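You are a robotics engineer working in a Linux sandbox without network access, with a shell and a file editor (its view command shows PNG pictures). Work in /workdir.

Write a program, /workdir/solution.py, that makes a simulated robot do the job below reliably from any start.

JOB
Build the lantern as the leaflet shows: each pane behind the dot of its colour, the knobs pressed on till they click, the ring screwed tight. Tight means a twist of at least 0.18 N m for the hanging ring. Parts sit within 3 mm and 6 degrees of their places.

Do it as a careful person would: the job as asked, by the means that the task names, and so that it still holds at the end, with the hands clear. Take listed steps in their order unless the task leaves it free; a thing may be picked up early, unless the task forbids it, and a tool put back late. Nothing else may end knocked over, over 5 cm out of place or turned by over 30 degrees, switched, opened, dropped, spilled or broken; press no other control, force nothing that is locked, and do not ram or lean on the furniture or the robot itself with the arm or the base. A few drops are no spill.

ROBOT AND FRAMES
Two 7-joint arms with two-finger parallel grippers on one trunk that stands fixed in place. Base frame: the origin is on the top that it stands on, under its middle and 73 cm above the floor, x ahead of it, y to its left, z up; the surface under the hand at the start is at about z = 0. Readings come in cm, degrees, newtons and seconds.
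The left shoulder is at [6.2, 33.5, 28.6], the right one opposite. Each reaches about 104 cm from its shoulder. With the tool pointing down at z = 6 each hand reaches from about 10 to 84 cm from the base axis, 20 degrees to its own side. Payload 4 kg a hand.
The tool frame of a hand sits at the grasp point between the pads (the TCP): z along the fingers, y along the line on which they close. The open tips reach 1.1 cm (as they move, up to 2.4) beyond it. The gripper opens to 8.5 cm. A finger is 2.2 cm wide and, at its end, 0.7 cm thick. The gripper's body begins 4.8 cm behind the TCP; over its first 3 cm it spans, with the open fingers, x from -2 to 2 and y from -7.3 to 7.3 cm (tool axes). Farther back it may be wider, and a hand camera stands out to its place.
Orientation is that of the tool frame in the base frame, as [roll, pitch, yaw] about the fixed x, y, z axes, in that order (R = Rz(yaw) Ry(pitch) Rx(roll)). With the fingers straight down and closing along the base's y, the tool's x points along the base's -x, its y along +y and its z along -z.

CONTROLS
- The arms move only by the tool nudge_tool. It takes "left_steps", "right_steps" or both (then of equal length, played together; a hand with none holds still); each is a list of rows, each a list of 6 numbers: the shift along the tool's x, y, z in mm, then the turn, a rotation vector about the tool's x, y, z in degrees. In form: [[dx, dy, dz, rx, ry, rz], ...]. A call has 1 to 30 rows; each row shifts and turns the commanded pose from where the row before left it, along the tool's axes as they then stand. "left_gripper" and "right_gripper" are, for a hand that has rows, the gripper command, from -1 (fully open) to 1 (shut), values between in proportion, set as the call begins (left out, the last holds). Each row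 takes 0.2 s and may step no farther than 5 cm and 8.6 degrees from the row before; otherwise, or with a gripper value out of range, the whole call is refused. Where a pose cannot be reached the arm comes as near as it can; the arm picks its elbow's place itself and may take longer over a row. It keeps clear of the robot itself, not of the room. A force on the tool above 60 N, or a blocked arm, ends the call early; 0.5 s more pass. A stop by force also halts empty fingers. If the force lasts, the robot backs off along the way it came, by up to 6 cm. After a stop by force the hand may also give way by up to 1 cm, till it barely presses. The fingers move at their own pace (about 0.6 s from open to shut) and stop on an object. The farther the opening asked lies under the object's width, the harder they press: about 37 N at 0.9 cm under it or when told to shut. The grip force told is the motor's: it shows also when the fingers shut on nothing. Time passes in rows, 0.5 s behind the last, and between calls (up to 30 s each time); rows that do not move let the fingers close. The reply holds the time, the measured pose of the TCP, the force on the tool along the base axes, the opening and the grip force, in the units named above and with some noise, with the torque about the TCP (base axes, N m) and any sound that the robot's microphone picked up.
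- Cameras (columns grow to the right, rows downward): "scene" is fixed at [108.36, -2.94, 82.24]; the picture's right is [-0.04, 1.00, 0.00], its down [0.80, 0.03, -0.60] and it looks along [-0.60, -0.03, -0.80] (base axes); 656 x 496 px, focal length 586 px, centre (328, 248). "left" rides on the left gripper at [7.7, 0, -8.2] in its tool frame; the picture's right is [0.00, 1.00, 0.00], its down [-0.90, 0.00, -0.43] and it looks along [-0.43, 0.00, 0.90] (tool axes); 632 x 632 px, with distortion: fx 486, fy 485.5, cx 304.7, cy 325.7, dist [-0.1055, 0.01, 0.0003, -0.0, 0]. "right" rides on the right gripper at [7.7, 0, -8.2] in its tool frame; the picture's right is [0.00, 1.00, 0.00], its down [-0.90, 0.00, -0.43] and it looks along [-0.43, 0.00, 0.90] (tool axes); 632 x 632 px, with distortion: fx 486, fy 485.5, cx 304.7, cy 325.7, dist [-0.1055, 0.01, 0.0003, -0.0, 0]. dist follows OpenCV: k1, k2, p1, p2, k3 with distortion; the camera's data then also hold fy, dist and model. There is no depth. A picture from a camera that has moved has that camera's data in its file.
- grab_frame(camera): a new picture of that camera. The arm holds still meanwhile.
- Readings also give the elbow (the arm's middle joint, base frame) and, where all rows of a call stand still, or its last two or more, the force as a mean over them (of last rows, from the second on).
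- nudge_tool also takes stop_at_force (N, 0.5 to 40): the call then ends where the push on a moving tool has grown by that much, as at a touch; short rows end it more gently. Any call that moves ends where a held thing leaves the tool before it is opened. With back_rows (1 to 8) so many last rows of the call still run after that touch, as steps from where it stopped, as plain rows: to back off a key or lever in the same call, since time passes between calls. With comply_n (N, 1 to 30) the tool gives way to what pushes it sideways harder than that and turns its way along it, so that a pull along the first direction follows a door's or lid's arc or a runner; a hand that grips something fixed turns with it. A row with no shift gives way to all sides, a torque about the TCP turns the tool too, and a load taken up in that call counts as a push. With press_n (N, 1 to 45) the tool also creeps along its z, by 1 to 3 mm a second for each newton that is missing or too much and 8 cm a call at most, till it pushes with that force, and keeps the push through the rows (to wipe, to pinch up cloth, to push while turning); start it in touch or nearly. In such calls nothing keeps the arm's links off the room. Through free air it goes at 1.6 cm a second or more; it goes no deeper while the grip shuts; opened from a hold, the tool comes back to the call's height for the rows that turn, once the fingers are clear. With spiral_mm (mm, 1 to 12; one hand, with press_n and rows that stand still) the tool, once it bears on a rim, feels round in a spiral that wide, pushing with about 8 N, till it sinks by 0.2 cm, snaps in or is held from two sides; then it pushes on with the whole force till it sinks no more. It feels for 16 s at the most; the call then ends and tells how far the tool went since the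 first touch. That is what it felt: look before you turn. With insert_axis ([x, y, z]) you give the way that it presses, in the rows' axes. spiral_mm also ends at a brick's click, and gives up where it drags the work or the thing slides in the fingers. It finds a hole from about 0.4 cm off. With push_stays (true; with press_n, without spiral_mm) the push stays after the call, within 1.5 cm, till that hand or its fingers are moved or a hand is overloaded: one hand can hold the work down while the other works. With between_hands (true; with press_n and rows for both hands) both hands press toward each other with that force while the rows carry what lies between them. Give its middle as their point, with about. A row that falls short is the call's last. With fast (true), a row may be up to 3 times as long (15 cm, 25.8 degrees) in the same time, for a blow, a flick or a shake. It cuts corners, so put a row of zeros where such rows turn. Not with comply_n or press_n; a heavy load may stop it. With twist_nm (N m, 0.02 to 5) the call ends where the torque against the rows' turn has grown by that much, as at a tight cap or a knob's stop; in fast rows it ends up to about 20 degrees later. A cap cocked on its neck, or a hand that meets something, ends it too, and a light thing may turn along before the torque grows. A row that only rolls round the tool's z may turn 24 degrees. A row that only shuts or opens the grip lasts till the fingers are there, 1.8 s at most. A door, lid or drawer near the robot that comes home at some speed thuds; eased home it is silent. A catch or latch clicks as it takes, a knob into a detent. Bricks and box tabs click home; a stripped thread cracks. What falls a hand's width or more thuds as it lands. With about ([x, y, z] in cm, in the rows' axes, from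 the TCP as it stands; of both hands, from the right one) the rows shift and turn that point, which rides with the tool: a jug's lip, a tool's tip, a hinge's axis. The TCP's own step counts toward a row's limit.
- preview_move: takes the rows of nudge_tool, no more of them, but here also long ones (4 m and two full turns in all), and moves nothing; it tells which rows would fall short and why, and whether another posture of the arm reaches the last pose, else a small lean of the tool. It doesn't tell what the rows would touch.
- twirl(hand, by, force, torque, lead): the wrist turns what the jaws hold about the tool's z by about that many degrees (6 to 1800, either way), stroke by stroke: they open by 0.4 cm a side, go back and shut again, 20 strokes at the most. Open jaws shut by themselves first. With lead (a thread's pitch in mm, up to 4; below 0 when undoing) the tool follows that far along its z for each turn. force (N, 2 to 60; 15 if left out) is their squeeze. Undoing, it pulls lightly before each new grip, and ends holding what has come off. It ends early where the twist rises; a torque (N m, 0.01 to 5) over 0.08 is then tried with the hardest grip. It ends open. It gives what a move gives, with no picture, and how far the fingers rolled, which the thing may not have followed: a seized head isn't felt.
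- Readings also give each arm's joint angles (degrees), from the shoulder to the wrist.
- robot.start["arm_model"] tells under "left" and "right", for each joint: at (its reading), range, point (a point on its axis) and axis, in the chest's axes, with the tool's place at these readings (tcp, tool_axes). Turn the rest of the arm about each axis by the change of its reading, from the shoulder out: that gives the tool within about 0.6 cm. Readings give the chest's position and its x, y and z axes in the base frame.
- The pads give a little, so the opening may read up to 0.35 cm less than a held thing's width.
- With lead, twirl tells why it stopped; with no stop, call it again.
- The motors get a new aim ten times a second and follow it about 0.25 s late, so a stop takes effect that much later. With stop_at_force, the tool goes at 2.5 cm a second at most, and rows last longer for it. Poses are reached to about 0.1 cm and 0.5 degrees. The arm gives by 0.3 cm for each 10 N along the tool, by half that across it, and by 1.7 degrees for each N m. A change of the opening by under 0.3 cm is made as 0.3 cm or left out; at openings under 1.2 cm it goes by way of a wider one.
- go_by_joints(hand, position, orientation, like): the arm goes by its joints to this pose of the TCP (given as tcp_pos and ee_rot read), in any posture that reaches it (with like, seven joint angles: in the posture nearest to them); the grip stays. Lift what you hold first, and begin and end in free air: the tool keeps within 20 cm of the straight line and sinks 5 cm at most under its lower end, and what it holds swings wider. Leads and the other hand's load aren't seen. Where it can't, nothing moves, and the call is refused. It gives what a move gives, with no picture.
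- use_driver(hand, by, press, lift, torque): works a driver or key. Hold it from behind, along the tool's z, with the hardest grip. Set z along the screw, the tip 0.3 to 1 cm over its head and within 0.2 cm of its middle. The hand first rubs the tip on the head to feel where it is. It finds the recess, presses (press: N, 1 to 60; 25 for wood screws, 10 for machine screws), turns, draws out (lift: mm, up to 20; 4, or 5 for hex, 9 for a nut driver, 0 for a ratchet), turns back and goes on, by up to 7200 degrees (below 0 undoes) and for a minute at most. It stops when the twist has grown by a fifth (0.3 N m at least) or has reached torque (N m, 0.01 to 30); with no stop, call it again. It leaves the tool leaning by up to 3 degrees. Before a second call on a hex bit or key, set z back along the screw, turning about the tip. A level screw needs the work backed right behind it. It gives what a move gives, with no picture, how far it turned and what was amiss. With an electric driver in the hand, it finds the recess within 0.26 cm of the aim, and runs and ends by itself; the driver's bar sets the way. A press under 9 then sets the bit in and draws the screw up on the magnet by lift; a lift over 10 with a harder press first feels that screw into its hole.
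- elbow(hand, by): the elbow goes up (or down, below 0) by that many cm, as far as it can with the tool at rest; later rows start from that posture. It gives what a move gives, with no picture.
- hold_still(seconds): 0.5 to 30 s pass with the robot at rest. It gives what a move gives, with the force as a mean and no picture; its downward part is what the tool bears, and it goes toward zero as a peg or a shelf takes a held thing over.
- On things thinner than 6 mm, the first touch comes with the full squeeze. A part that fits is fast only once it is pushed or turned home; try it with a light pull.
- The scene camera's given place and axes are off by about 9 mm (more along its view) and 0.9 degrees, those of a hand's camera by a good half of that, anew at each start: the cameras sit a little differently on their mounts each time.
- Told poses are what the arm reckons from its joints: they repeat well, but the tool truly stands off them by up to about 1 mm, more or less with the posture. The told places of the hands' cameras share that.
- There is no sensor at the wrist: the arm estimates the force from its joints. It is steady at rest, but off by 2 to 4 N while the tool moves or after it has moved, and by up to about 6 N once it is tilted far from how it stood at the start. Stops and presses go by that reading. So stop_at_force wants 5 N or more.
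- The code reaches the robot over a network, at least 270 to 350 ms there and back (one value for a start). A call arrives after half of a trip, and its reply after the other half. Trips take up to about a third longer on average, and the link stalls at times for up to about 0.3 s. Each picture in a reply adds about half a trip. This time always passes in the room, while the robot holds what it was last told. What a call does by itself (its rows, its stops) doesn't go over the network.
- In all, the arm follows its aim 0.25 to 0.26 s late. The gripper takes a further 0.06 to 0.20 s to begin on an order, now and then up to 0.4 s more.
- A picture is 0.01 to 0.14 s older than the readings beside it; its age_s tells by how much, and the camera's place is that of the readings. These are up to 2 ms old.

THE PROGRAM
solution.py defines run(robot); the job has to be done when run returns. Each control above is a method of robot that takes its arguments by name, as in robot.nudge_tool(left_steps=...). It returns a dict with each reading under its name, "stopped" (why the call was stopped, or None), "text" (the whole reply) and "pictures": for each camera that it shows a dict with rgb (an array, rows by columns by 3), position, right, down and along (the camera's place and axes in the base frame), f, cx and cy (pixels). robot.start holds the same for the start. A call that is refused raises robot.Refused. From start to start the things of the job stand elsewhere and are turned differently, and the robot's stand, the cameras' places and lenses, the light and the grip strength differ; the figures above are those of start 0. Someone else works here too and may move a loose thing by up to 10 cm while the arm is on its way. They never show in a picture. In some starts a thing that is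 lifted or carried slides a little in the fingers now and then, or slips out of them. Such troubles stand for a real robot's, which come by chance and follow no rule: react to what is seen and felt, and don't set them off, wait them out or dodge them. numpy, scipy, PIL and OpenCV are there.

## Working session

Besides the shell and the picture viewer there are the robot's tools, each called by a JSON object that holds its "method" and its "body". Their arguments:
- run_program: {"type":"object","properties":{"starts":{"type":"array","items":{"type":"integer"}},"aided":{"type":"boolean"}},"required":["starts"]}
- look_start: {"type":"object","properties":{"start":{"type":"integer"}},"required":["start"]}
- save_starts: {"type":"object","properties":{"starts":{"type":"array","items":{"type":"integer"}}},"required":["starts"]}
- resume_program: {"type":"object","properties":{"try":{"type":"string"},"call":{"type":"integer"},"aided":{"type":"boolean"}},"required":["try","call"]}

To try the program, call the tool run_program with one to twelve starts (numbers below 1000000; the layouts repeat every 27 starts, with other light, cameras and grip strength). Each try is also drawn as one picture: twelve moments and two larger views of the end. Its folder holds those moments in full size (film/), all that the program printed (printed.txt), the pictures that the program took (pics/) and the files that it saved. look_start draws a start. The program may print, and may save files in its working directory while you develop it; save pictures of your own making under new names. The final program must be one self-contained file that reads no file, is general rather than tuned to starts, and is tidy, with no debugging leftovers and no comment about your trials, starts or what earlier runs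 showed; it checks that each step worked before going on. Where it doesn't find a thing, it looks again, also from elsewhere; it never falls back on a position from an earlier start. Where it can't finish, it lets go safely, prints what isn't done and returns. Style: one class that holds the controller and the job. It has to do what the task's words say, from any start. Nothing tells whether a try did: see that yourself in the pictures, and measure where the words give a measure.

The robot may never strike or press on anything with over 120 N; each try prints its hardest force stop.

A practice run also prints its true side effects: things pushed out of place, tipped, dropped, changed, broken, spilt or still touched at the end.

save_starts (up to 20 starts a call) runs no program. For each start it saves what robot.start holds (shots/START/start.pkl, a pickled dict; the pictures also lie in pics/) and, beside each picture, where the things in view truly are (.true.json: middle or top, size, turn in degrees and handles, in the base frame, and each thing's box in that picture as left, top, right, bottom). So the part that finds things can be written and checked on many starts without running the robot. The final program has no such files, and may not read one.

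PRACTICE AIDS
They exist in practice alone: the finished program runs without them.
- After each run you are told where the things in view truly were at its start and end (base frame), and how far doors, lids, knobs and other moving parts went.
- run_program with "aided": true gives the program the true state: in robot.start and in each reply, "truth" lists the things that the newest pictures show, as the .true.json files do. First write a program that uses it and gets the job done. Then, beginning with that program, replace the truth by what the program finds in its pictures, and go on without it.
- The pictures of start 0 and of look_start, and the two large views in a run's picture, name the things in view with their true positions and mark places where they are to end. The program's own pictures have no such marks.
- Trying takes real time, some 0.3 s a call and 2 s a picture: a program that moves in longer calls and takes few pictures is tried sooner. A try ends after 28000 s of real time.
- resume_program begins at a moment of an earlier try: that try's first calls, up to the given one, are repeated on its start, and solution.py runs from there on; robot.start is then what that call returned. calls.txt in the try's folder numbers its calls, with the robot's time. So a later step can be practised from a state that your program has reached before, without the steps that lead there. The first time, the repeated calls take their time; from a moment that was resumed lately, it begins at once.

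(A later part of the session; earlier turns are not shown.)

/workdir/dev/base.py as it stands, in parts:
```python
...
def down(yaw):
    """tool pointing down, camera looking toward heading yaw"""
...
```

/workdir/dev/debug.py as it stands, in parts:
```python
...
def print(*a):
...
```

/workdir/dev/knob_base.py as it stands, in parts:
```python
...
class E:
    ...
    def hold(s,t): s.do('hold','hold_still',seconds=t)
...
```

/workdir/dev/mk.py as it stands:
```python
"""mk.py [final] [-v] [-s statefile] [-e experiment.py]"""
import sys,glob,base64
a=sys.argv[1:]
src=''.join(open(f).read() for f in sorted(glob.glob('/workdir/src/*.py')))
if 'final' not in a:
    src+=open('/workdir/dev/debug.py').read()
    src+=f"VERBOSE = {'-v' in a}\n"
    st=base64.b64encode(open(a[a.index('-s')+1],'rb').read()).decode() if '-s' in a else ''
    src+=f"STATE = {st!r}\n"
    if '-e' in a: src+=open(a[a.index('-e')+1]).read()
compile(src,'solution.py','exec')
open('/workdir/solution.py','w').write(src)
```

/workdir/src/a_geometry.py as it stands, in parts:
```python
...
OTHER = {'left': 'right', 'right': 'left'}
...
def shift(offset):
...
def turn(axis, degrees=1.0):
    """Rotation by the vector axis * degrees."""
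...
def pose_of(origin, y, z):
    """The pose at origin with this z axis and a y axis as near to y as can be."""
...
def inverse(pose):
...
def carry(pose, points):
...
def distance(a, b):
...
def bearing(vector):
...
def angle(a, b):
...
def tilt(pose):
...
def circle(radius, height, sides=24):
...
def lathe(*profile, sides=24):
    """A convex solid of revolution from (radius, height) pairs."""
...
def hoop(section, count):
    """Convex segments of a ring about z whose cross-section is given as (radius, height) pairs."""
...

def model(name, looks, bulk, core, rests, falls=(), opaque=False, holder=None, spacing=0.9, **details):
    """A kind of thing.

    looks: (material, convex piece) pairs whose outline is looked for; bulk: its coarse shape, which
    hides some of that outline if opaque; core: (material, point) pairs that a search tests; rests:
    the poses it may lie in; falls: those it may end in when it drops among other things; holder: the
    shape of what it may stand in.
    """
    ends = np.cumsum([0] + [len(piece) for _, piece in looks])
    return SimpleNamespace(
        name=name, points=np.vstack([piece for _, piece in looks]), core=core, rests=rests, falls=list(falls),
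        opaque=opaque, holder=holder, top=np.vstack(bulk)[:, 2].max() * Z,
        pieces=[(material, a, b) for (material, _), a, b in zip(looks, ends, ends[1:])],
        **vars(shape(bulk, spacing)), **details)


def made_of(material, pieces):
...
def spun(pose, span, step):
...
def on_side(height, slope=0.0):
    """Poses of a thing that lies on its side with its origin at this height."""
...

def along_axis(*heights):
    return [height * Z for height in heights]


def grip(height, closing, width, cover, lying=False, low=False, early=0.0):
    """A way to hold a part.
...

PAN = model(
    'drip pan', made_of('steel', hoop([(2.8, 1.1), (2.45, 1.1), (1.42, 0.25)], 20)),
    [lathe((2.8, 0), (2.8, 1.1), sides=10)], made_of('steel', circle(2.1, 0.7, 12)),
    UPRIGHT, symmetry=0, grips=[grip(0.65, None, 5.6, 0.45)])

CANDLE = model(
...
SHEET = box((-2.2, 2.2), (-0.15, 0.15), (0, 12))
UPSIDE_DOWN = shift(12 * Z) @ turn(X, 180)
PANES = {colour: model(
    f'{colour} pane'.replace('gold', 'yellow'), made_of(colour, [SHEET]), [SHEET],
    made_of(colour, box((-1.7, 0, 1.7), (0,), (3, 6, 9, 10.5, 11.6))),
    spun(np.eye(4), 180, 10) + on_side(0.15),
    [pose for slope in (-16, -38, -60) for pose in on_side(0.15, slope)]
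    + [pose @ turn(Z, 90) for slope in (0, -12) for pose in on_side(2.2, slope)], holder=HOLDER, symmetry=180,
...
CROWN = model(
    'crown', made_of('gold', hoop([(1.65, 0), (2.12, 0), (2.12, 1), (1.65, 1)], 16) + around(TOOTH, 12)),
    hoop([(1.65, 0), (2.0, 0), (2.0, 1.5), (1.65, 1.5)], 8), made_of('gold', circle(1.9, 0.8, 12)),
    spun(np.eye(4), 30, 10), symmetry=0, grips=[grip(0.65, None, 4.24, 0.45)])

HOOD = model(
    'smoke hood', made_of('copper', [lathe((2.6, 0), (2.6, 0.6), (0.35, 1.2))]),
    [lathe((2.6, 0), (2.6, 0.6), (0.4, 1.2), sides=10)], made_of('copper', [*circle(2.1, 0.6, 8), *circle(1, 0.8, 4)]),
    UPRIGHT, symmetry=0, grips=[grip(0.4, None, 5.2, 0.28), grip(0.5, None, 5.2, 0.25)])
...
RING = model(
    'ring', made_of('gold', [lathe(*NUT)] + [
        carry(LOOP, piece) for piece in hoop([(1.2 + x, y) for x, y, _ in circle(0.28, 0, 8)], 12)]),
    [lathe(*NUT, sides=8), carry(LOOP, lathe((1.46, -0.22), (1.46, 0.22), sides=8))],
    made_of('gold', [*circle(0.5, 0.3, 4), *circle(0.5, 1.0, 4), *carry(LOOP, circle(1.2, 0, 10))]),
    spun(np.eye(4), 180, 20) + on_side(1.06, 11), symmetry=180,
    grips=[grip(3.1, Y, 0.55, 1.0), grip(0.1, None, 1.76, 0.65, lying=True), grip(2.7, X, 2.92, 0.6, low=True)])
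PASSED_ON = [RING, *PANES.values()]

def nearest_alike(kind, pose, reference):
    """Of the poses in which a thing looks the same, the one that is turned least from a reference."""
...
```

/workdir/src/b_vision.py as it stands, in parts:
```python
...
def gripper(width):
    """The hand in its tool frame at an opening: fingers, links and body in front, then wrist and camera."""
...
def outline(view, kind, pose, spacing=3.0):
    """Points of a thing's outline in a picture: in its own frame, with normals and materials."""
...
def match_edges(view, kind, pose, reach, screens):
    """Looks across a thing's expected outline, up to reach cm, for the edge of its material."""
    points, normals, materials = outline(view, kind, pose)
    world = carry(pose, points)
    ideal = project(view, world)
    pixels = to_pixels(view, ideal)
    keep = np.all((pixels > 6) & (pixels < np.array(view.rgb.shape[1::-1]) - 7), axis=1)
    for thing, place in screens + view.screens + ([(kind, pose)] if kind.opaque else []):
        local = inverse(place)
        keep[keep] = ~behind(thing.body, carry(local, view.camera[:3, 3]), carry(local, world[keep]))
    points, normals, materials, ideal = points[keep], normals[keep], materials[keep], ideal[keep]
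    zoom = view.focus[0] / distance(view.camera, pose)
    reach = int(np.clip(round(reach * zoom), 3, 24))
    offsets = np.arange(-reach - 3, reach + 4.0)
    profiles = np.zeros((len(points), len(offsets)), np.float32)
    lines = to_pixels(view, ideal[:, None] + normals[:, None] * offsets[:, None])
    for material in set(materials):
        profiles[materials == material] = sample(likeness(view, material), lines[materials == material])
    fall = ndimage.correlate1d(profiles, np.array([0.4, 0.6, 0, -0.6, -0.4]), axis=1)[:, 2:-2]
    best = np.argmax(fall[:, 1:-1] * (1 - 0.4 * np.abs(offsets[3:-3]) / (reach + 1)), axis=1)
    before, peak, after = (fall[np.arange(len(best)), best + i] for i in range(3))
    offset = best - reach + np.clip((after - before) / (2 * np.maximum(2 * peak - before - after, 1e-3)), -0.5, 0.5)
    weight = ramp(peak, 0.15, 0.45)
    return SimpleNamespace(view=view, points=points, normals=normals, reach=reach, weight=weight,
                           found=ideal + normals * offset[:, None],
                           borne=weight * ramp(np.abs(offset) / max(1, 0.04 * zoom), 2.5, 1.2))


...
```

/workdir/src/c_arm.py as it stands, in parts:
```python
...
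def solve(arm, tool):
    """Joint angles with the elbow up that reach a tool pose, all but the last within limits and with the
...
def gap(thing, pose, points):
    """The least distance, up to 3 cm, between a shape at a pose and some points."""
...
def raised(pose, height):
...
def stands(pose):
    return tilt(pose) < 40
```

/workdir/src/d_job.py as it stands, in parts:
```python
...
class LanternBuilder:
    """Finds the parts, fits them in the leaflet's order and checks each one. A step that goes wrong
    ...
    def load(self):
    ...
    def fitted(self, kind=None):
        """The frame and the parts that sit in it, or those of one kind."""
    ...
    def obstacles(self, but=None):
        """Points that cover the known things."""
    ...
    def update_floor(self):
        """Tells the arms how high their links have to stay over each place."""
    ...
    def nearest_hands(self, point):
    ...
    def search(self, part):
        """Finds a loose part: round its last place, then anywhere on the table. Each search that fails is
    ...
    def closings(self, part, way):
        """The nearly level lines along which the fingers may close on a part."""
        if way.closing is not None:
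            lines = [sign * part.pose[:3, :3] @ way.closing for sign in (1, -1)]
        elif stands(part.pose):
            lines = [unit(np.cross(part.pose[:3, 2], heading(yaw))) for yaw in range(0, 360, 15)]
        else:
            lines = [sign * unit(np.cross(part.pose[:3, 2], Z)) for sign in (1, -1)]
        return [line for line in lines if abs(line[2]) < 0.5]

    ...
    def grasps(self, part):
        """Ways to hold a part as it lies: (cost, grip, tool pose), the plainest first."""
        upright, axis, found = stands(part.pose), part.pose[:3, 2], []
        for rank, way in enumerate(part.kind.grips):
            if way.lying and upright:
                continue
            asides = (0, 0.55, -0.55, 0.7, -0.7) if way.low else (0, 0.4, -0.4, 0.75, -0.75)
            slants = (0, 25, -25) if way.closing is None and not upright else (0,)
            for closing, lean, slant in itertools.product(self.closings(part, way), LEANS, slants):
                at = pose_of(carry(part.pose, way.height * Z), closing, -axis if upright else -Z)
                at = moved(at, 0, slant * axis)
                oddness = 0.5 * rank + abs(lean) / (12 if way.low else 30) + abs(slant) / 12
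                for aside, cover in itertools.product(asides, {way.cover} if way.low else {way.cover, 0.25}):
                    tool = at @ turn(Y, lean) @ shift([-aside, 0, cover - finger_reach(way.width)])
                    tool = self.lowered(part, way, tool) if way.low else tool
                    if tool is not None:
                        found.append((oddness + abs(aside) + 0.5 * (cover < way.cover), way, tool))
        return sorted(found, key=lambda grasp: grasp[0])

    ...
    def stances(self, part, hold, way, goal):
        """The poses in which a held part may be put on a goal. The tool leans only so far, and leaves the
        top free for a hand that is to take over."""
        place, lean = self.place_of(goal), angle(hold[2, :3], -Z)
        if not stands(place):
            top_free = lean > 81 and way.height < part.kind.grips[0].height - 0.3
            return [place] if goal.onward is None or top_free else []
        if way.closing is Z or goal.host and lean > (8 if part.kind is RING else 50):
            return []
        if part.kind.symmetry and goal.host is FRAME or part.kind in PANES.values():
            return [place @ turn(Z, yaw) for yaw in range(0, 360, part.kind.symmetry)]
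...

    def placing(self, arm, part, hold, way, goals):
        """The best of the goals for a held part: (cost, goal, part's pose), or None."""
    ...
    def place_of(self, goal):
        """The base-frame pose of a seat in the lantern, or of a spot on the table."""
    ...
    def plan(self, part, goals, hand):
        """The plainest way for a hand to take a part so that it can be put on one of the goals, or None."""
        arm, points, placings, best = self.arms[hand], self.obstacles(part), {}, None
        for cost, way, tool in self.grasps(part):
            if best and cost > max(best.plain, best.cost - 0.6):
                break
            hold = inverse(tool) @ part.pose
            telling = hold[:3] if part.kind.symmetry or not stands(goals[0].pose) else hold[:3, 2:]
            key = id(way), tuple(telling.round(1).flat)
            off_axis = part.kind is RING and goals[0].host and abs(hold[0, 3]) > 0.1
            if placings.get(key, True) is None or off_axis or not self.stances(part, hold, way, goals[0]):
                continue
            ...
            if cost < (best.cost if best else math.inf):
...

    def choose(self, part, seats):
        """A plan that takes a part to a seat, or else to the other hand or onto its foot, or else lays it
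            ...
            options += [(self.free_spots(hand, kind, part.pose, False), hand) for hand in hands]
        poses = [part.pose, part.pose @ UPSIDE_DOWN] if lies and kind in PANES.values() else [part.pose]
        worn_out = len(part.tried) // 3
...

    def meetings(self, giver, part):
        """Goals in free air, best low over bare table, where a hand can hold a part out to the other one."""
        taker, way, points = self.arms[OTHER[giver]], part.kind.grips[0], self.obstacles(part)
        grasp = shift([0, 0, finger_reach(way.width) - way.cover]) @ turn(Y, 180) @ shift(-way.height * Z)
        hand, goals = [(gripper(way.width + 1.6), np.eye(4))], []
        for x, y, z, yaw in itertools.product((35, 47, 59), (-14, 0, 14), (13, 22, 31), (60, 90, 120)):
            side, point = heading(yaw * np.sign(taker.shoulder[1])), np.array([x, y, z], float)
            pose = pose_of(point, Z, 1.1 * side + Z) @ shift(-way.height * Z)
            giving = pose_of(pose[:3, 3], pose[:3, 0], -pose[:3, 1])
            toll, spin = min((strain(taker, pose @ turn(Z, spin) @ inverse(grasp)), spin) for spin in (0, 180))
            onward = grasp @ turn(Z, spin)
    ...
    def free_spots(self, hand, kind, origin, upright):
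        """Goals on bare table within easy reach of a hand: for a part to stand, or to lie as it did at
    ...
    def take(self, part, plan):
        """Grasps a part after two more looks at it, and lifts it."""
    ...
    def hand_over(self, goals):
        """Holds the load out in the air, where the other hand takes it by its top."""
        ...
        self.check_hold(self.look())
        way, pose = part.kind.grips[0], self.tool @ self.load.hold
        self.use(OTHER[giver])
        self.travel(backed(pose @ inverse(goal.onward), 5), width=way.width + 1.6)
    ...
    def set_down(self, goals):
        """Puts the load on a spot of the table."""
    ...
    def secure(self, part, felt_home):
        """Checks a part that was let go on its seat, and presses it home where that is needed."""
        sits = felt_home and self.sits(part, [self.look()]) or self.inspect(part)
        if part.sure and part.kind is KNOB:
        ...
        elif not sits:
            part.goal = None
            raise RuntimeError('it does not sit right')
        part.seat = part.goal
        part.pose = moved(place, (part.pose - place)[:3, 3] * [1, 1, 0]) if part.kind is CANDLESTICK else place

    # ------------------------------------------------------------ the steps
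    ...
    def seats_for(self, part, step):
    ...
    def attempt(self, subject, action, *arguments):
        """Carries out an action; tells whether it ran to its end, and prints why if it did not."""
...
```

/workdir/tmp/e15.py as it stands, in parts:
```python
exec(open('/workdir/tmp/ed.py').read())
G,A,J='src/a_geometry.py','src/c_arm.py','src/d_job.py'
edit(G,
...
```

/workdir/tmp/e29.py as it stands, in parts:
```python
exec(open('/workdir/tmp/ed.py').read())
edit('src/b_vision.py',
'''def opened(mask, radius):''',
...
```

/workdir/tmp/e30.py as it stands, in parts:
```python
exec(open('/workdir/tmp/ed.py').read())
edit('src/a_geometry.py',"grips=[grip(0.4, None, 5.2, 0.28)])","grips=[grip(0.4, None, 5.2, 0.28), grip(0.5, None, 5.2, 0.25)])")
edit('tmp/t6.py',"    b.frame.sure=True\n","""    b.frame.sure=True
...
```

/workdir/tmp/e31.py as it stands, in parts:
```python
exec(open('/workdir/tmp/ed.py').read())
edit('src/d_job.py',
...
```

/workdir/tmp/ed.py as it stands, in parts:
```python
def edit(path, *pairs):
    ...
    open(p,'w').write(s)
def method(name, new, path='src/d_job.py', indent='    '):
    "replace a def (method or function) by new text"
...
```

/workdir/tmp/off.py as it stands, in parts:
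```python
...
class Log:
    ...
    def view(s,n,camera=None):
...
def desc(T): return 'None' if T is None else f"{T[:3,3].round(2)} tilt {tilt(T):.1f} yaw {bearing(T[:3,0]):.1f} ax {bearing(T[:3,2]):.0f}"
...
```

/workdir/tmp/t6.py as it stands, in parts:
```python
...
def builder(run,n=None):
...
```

View /workdir/tmp/s.png

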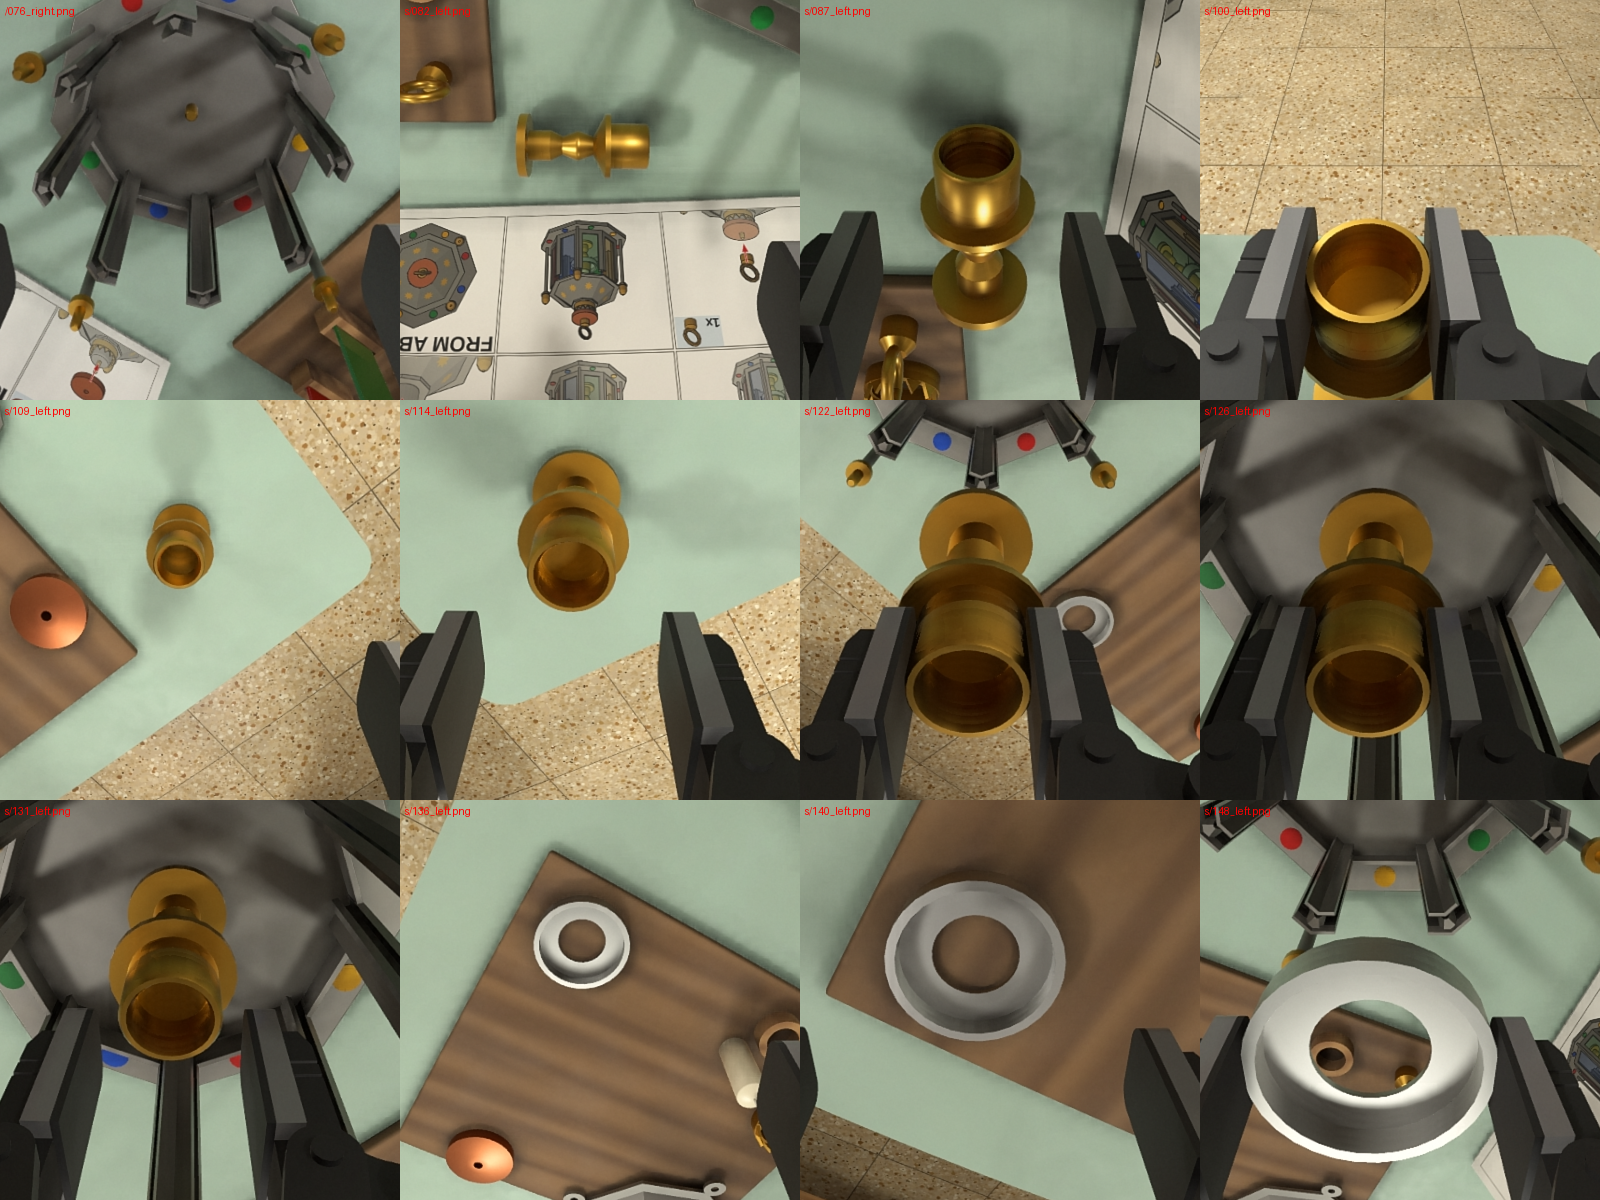

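```bash
cd /workdir; cat > tmp/e40.py <<'E'
exec(open('/workdir/tmp/ed.py').read())
edit('src/a_geometry.py',
'''def model(name, looks, bulk, core, rests, falls=(), opaque=False, holder=None, spacing=0.9, **details):''',
'''def model(name, looks, bulk, core, rests, falls=(), opaque=False, holder=None, underside=None, spacing=0.9, **details):''',
'''    shape of what it may stand in.
''','''    shape of what it may stand in; underside: the kind it looks like from below, if that differs.
''',
'''        opaque=opaque, holder=holder, top=''','''        opaque=opaque, holder=holder, underside=underside, top=''',
'''def along_axis(''','''def on_head(height):
    """The pose of a thing of this height that is turned upside down."""
    return shift(height * Z) @ turn(X, 180)


def along_axis(''',
'''UPSIDE_DOWN = shift(12 * Z) @ turn(X, 180)
''','',
'''PAN = model(
    'drip pan', made_of('steel', hoop([(2.8, 1.1), (2.45, 1.1), (1.42, 0.25)], 20)),
    [lathe((2.8, 0), (2.8, 1.1), sides=10)], made_of('steel', circle(2.1, 0.7, 12)),
    UPRIGHT, symmetry=0, grips=[grip(0.65, None, 5.6, 0.45)])
''','''PAN_BOTTOM = model(
    'drip pan', made_of('steel', hoop([(2.8, 0), (1.42, 0)], 20)),
    [lathe((2.8, 0), (2.8, 1.1), sides=10)], made_of('steel', circle(2.1, 0.7, 12)), [on_head(1.1)])
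PAN = model(
    'drip pan', made_of('steel', hoop([(2.8, 1.1), (2.45, 1.1), (1.42, 0.25)], 20)), PAN_BOTTOM.bulk, PAN_BOTTOM.core,
    UPRIGHT, PAN_BOTTOM.rests, underside=PAN_BOTTOM, symmetry=0, grips=[grip(0.65, None, 5.6, 0.45)])
''',
'''    spun(np.eye(4), 30, 10), symmetry=0, grips=[grip(0.65, None, 4.24, 0.45)])''',
'''    spun(np.eye(4), 30, 10), spun(on_head(1.7), 30, 10) + on_side(2.12), symmetry=0,
    grips=[grip(0.65, None, 4.24, 0.45)])''',
'''PASSED_ON = [RING, *PANES.values()]''','''DISCS = [PAN, CROWN, HOOD]
PASSED_ON = [RING, *DISCS, *PANES.values()]''')
edit('src/b_vision.py',
'''    points, normals, materials = outline(view, kind, pose)
''','''    from_below = kind.underside and (view.camera - pose)[:3, 3] @ pose[:3, 2] < 0
    points, normals, materials = outline(view, kind.underside if from_below else kind, pose)
''')
edit('src/c_arm.py',
'''    return tilt(pose) < 40
''','''    return tilt(pose) < 40


def overturned(pose):
    return tilt(pose) > 140
''')
edit('src/d_job.py',
'''        elif stands(part.pose):
            lines =''','''        elif stands(part.pose) or overturned(part.pose):
            lines =''',
'''        upright, axis, found = stands(part.pose), part.pose[:3, 2], []
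''','''        upright, axis, found = stands(part.pose) or overturned(part.pose), part.pose[:3, 2], []
''',
'''closing, -axis if upright else -Z)''','''closing, -axis * axis[2] if upright else -Z)''',
'''        top free for a hand that is to take over."""
        place, lean = self.place_of(goal), angle(hold[2, :3], -Z)
''','''        top free for a hand that is to take over; on a disc the two hands close crosswise."""
        place, lean = self.place_of(goal), angle(hold[2, :3], -Z)
        if goal.onward is not None and part.kind in DISCS:
            return [place @ turn(Z, -bearing(hold[1, :3]))] if lean > 130 else []
''',
'''part.pose @ UPSIDE_DOWN]''','''part.pose @ on_head(kind.top[2])]''',
'''        """Goals in free air, best low over bare table, where a hand can hold a part out to the other one."""
''','''        """Goals in free air, best low over bare table, where a hand can hold a part out to the other one.
        For a disc the hands face each other, which turns it over."""
''',
'''        hand, goals = [(gripper(way.width + 1.6), np.eye(4))], []
        for x, y, z, yaw in itertools.product((35, 47, 59), (-14, 0, 14), (13, 22, 31), (60, 90, 120)):''',
'''        hand, facing, goals = [(gripper(way.width + 1.6), np.eye(4))], part.kind in DISCS, []
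        for x, y, z, yaw in itertools.product((35, 47, 59), (-14, 0, 14), (13, 22, 31, 37), (60, 90, 120)):''',
'''            pose = pose_of(point, Z, 1.1 * side + Z) @ shift(-way.height * Z)
            giving = pose_of(pose[:3, 3], pose[:3, 0], -pose[:3, 1])
''','''            pose = pose_of(point, Z, side if facing else 1.1 * side + Z) @ shift(-way.height * Z)
            giving = pose_of(pose[:3, 3], pose[:3, 0], side if facing else -pose[:3, 1])
''',
'''        way, pose = part.kind.grips[0], self.tool @ self.load.hold
''','''        way, pose = part.kind.grips[0], nearest_alike(part.kind, self.tool @ self.load.hold, goal.pose)
''')
E
python3 tmp/e40.py; cat > tmp/t40.py <<'E'
exec(open('/workdir/tmp/t6.py').read().split("if __name__")[0])
def dry2(b):
    for step in range(2,11):
        while waiting := [part for part in b.parts if not part.seat and b.seats_for(part, step)]:
            part=min(waiting,key=b.turn_of); seats=b.seats_for(part,step); g=seats[0]
            if part.kind in DISCS and part.pose is not None:
                for p in (part.pose, raised(b.place_of(g), -0.85*(part.kind is PAN))):
                    part.pose=p@on_head({'drip pan':1.1,'crown':1.7}.get(part.kind.name,1.2)); t=time.time(); b.update_floor()
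                    r=b.choose(part,seats)
                    if not r: print(part.kind.name,desc(p),'NONE'); continue
                    c,gg,pose=b.placing(b.arms[r.hand],part,r.hold,r.way,r.goals); t2=pose@inverse(r.hold)
                    if gg.onward is None: print(part.kind.name,desc(p),'no meeting'); continue
                    o=OTHER[r.hand]; way=part.kind.grips[0]; t3=gg.pose@inverse(gg.onward)
                    gp=gap(gripper(way.width+1.6),t3,carry(t2,gripper(r.way.width).skin))
                    print(part.kind.name,p[:3,3].round(),r.hand,'cost %.2f'%r.cost,pose[:3,3].round(),'gap %.1f'%gp,solve(b.arms[r.hand],t2).round(),solve(b.arms[o],t3).round(),'%.1fs'%(time.time()-t),flush=True)
            part.seat=part.goal=g; part.pose=b.place_of(g)
for r in sys.argv[1:]: print('==',r); dry2(builder(r))
E
ls -d runs/032*; python3 tmp/t40.py 032_start1001 032_start1014 032_start1030 032_start1040
```

```text
runs/032_start1001
runs/032_start1014
runs/032_start1030
runs/032_start1040
runs/032_start1063
runs/032_start1064
runs/032_start1066
runs/032_start1069
runs/032_start1070
runs/032_start1073
runs/032_start1079
runs/032_start130
== 032_start1001
drip pan [58. 12.  1.] left cost 3.25 [47.  1. 31.] gap 2.5 [  0.  42.   0. 114. -90.  90. -24.] [   1.   42.    0.  114.  -91.   90. -114.] 12.8s
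drip pan [47.88 -9.84  6.2 ] tilt 0.0 yaw 45.4 ax 0 NONE
crown [38. 17.  1.] left cost 2.73 [59.  1. 31.] gap 1.5 [  1.  43.   0.  86. -79.  79. 128.] [   0.   51.    0.   89.  -90.   90. -130.] 41.5s
crown [ 48. -10.  18.] right cost 3.32 [59. -1. 31.] gap 1.8 [  0.  51.   0.  89. -90.  90. 140.] [   0.   51.    0.   89.  -90.   90. -130.] 48.5s
smoke hood [56. 32.  1.] left cost 2.73 [59.  0. 31.] gap 1.9 [  1.  43.   0.  86. -79.  79. 128.] [   0.   51.    0.   89.  -90.   90. -130.] 49.1s
smoke hood [ 48. -10.  20.] right cost 2.86 [59. -0. 31.] gap 2.3 [  0.  51.   0.  89. -90.  90. 140.] [   0.   51.    0.   89.  -90.   90. -130.] 57.3s
== 032_start1014
drip pan [58. 12.  1.] left cost 2.94 [59.  1. 22.] gap 2.5 [  0.  61.   0.  88. -90.  90. -31.] [  0.  61.   0.  88. -90.  90.  59.] 11.8s
drip pan [ 46.77 -11.41   6.2 ] tilt 0.0 yaw 100.6 ax 0 NONE
crown [58. 20.  1.] left cost 2.42 [59.  1. 22.] gap 1.5 [  1.  52.   0.  89. -81.  78. 139.] [  0.  61.   0.  88. -90.  90.  59.] 33.6s
crown [ 47. -11.  18.] right cost 3.05 [ 59. -15.  22.] gap 1.5 [-14.  53.   0.  86. -70.  87. -40.] [  15.   62.    0.   84. -103.   82.   57.] 51.2s
smoke hood [58. 33.  1.] left cost 2.42 [59.  0. 22.] gap 1.9 [  1.  52.   0.  89. -81.  78. 139.] [  0.  61.   0.  88. -90.  90.  59.] 42.2s
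smoke hood [ 47. -11.  20.] right cost 2.60 [ 59. -14.  22.] gap 1.9 [-14.  53.   0.  86. -70.  87. 140.] [  15.   62.    0.   84. -103.   82.   57.] 55.3s
== 032_start1030
drip pan [60. 10.  1.] left cost 3.25 [47.  1. 31.] gap 2.5 [  0.  42.   0. 114. -90.  90. -24.] [  1.  42.   0. 114. -91.  90.  66.] 12.9s
drip pan [52.41 -9.91  6.2 ] tilt 0.0 yaw 28.2 ax 0 NONE
crown [58. 39. -0.] left cost 2.72 [47.  1. 31.] gap 1.5 [  2.  31.   0. 111. -82.  77. -38.] [  0.  42.   0. 114. -90.  90.  66.] 37.6s
crown [ 52. -10.  18.] right cost 3.53 [47. -1. 37.] gap 1.8 [  0.  34.   0. 112. -90.  90. -33.] [   0.   34.    0.  112.  -90.   90. -123.] 68.3s
Still running in the background as job /tmp/bash_jobs.1000/eefe8a803b6e (pid 8861).
```

```bash
cd /workdir; kill -- -$(cat /tmp/bash_jobs.1000/eefe8a803b6e/pid); cat > tmp/e41.py <<'E'
exec(open('/workdir/tmp/ed.py').read())
edit('src/d_job.py',
'''            telling = hold[:3] if part.kind.symmetry or not stands(goals[0].pose) else hold[:3, 2:]
            key = id(way), tuple(telling.round(1).flat)
''','''            key = id(way), tuple((hold[:3, 2:] if any_spin else hold[:3]).round(1).flat)
''',
'''        arm, points, placings, best = self.arms[hand], self.obstacles(part), {}, None
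''','''        arm, points, placings, best = self.arms[hand], self.obstacles(part), {}, None
        any_spin = not part.kind.symmetry and (stands(goals[0].pose) or goals[0].onward is not None)
''',
'''            if way.lying and upright:''','''            if way.lying and stands(part.pose):''')
edit('src/a_geometry.py',
'''underside=PAN_BOTTOM, symmetry=0, grips=[grip(0.65, None, 5.6, 0.45)])''',
'''underside=PAN_BOTTOM, symmetry=0,
    grips=[grip(0.65, None, 5.6, 0.45), grip(0.15, None, 5.6, 0.25, lying=True)])''')
E
python3 tmp/e41.py; timeout 500 python3 tmp/t40.py 032_start1001 032_start1063 032_start1064
```

```text
== 032_start1001
drip pan [58. 12.  1.] left cost 3.22 [47.  1. 31.] gap 2.1 [  1.  31.   0. 111. -82.  77. -38.] [   1.   42.    0.  114.  -91.   90. -114.] 11.2s
drip pan [47.88 -9.84  6.2 ] tilt 0.0 yaw 45.4 ax 0 NONE
crown [38. 17.  1.] left cost 2.73 [59.  1. 31.] gap 1.5 [  1.  43.   0.  86. -79.  79. 128.] [   0.   51.    0.   89.  -90.   90. -130.] 14.0s
crown [ 48. -10.  18.] right cost 3.32 [59. -1. 31.] gap 1.8 [  0.  51.   0.  89. -90.  90. 140.] [   0.   51.    0.   89.  -90.   90. -130.] 26.1s
smoke hood [56. 32.  1.] left cost 2.73 [59.  0. 31.] gap 1.9 [  1.  43.   0.  86. -79.  79. 128.] [   0.   51.    0.   89.  -90.   90. -130.] 19.8s
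smoke hood [ 48. -10.  20.] right cost 2.86 [59. -0. 31.] gap 2.3 [  0.  51.   0.  89. -90.  90. 140.] [   0.   51.    0.   89.  -90.   90. -130.] 17.6s
== 032_start1063
drip pan [40. 21.  1.] left cost 3.23 [59.  1. 31.] gap 2.1 [  1.  43.   0.  87. -79.  80. 128.] [  0.  51.   0.  89. -90.  90.  50.] 9.8s
drip pan [48.85  6.61  6.2 ] tilt 0.0 yaw 51.4 ax 0 NONE
crown [32. 25.  1.] left cost 2.85 [59.  1. 31.] gap 1.5 [  1.  43.   0.  87. -79.  79. 128.] [  0.  51.   0.  89. -90.  90.  50.] 10.5s
crown [49.  7. 18.] left cost 3.32 [59.  1. 31.] gap 1.8 [  0.  51.   0.  89. -90.  90. 140.] [  0.  51.   0.  89. -90.  90.  50.] 17.8s
smoke hood [20. 40. -0.] left cost 3.52 [59. 14. 31.] gap 2.0 [-10.  38.   0.  80. -59.  84. 119.] [  15.   53.    0.   85. -101.   80. -132.] 9.8s
smoke hood [49.  7. 20.] left cost 2.86 [59.  0. 31.] gap 2.3 [  0.  51.   0.  89. -90.  90. 140.] [  0.  51.   0.  89. -90.  90.  50.] 30.5s
== 032_start1064
drip pan [41. 19.  1.] left cost 3.21 [47. 15. 31.] gap 2.1 [-18.  33.   0. 107. -67.  89. -37.] [  19.   44.    0.  109. -107.   81. -116.] 10.5s
drip pan [48.48 -0.95  6.2 ] tilt 0.0 yaw 161.3 ax 0 NONE
crown [22. 41. -0.] left cost 3.39 [59. 15. 31.] gap 1.4 [-10.  38.   0.  80. -59.  85. 119.] [  15.   53.    0.   85. -101.   80. -132.] 7.1s
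crown [48. -1. 18.] right cost 3.32 [59. -1. 31.] gap 1.8 [  0.  51.   0.  89. -90.  90. 140.] [  0.  51.   0.  89. -90.  90.  50.] 18.6s
smoke hood [27. 27.  1.] left cost 3.19 [59. 14. 31.] gap 2.0 [-10.  38.   0.  80. -59.  85. 119.] [  15.   53.    0.   85. -101.   80. -132.] 12.0s
smoke hood [48. -1. 20.] right cost 2.86 [59. -0. 31.] gap 2.3 [  0.  51.   0.  89. -90.  90. 140.] [  0.  51.   0.  89. -90.  90.  50.] 18.8s
```

```bash
cd /workdir; cat > tmp/e42.py <<'E'
exec(open('/workdir/tmp/ed.py').read())
edit('src/a_geometry.py',
'''underside=PAN_BOTTOM, symmetry=0,
    grips=[grip(0.65, None, 5.6, 0.45), grip(0.15, None, 5.6, 0.25, lying=True)])''',
'''underside=PAN_BOTTOM, symmetry=0, grips=[grip(0.65, None, 5.6, 0.45)])''')
edit('src/d_job.py',
'''            if way.lying and stands(part.pose):''','''            if way.lying and upright:''',
'''        """Checks a part that was let go on its seat, and presses it home where that is needed."""
''','''        """Checks a part that was let go on its seat, and presses it home where that is needed. A disc whose
        rim stays as high above the seat as its top stands out is upside down."""
''',
'''            part.goal = None
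            raise RuntimeError('it does not sit right')
''','''            part.goal = None
            if part.sure and part.kind in DISCS and distance(part.pose, raised(place, 0.65)) < 0.3:
                part.pose = place @ on_head(part.kind.top[2])
            raise RuntimeError('it does not sit right')
''')
E
python3 tmp/e42.py; cat > dev/x6.py <<'E'
QUIET = False
def spoil(self, part):
    self.update_floor()
    if not part.sure: self.search(part)
    flip = on_head({'drip pan': 1.1, 'crown': 1.0, 'smoke hood': 0.6}[part.kind.name])
    plan = next(p for h in self.nearest_hands(part.pose[:3, 3]) if (p := self.plan(part, self.free_spots(h, part.kind, part.pose, True), h)))
    self.take(part, plan)
    self.load.hold = self.load.hold @ flip
    keep = self.check_hold; self.check_hold = lambda view: None
    try:
        self.hand_over(self.meetings(self.hand, part))
        self.set_down(self.free_spots(self.hand, part.kind, part.pose, True))
    finally:
        del self.check_hold
    print('SPOILED', part.kind.name, desc(part.pose))
def build(self):
    for step in (2, 3, 6, 8, 9):
        while waiting := [part for part in self.parts if not part.seat and self.seats_for(part, step) and part.tries < 5]:
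            part = min(waiting, key=self.turn_of)
            if not self.fitted(self.seats_for(part, step)[0].host): break
            if part.kind in DISCS and not part.tries:
                for i in range(2):
                    if self.attempt('spoil', spoil, self, part): break
                    self.attempt('letting go', self.let_go)
                part.sure, part.tried = False, []
            part.tries += 1
            if not self.attempt(part.kind.name, self.install, part, step):
                self.attempt('letting go', self.let_go)
            if part.tries == 5 and not part.seat: print(f'FAILED {part.kind.name}')
    self.parts = [p for p in self.parts if p.seat or p.kind in DISCS]
LanternBuilder.build = build
E
python3 dev/mk.py -e dev/x6.py
```

```text
(no output)
```

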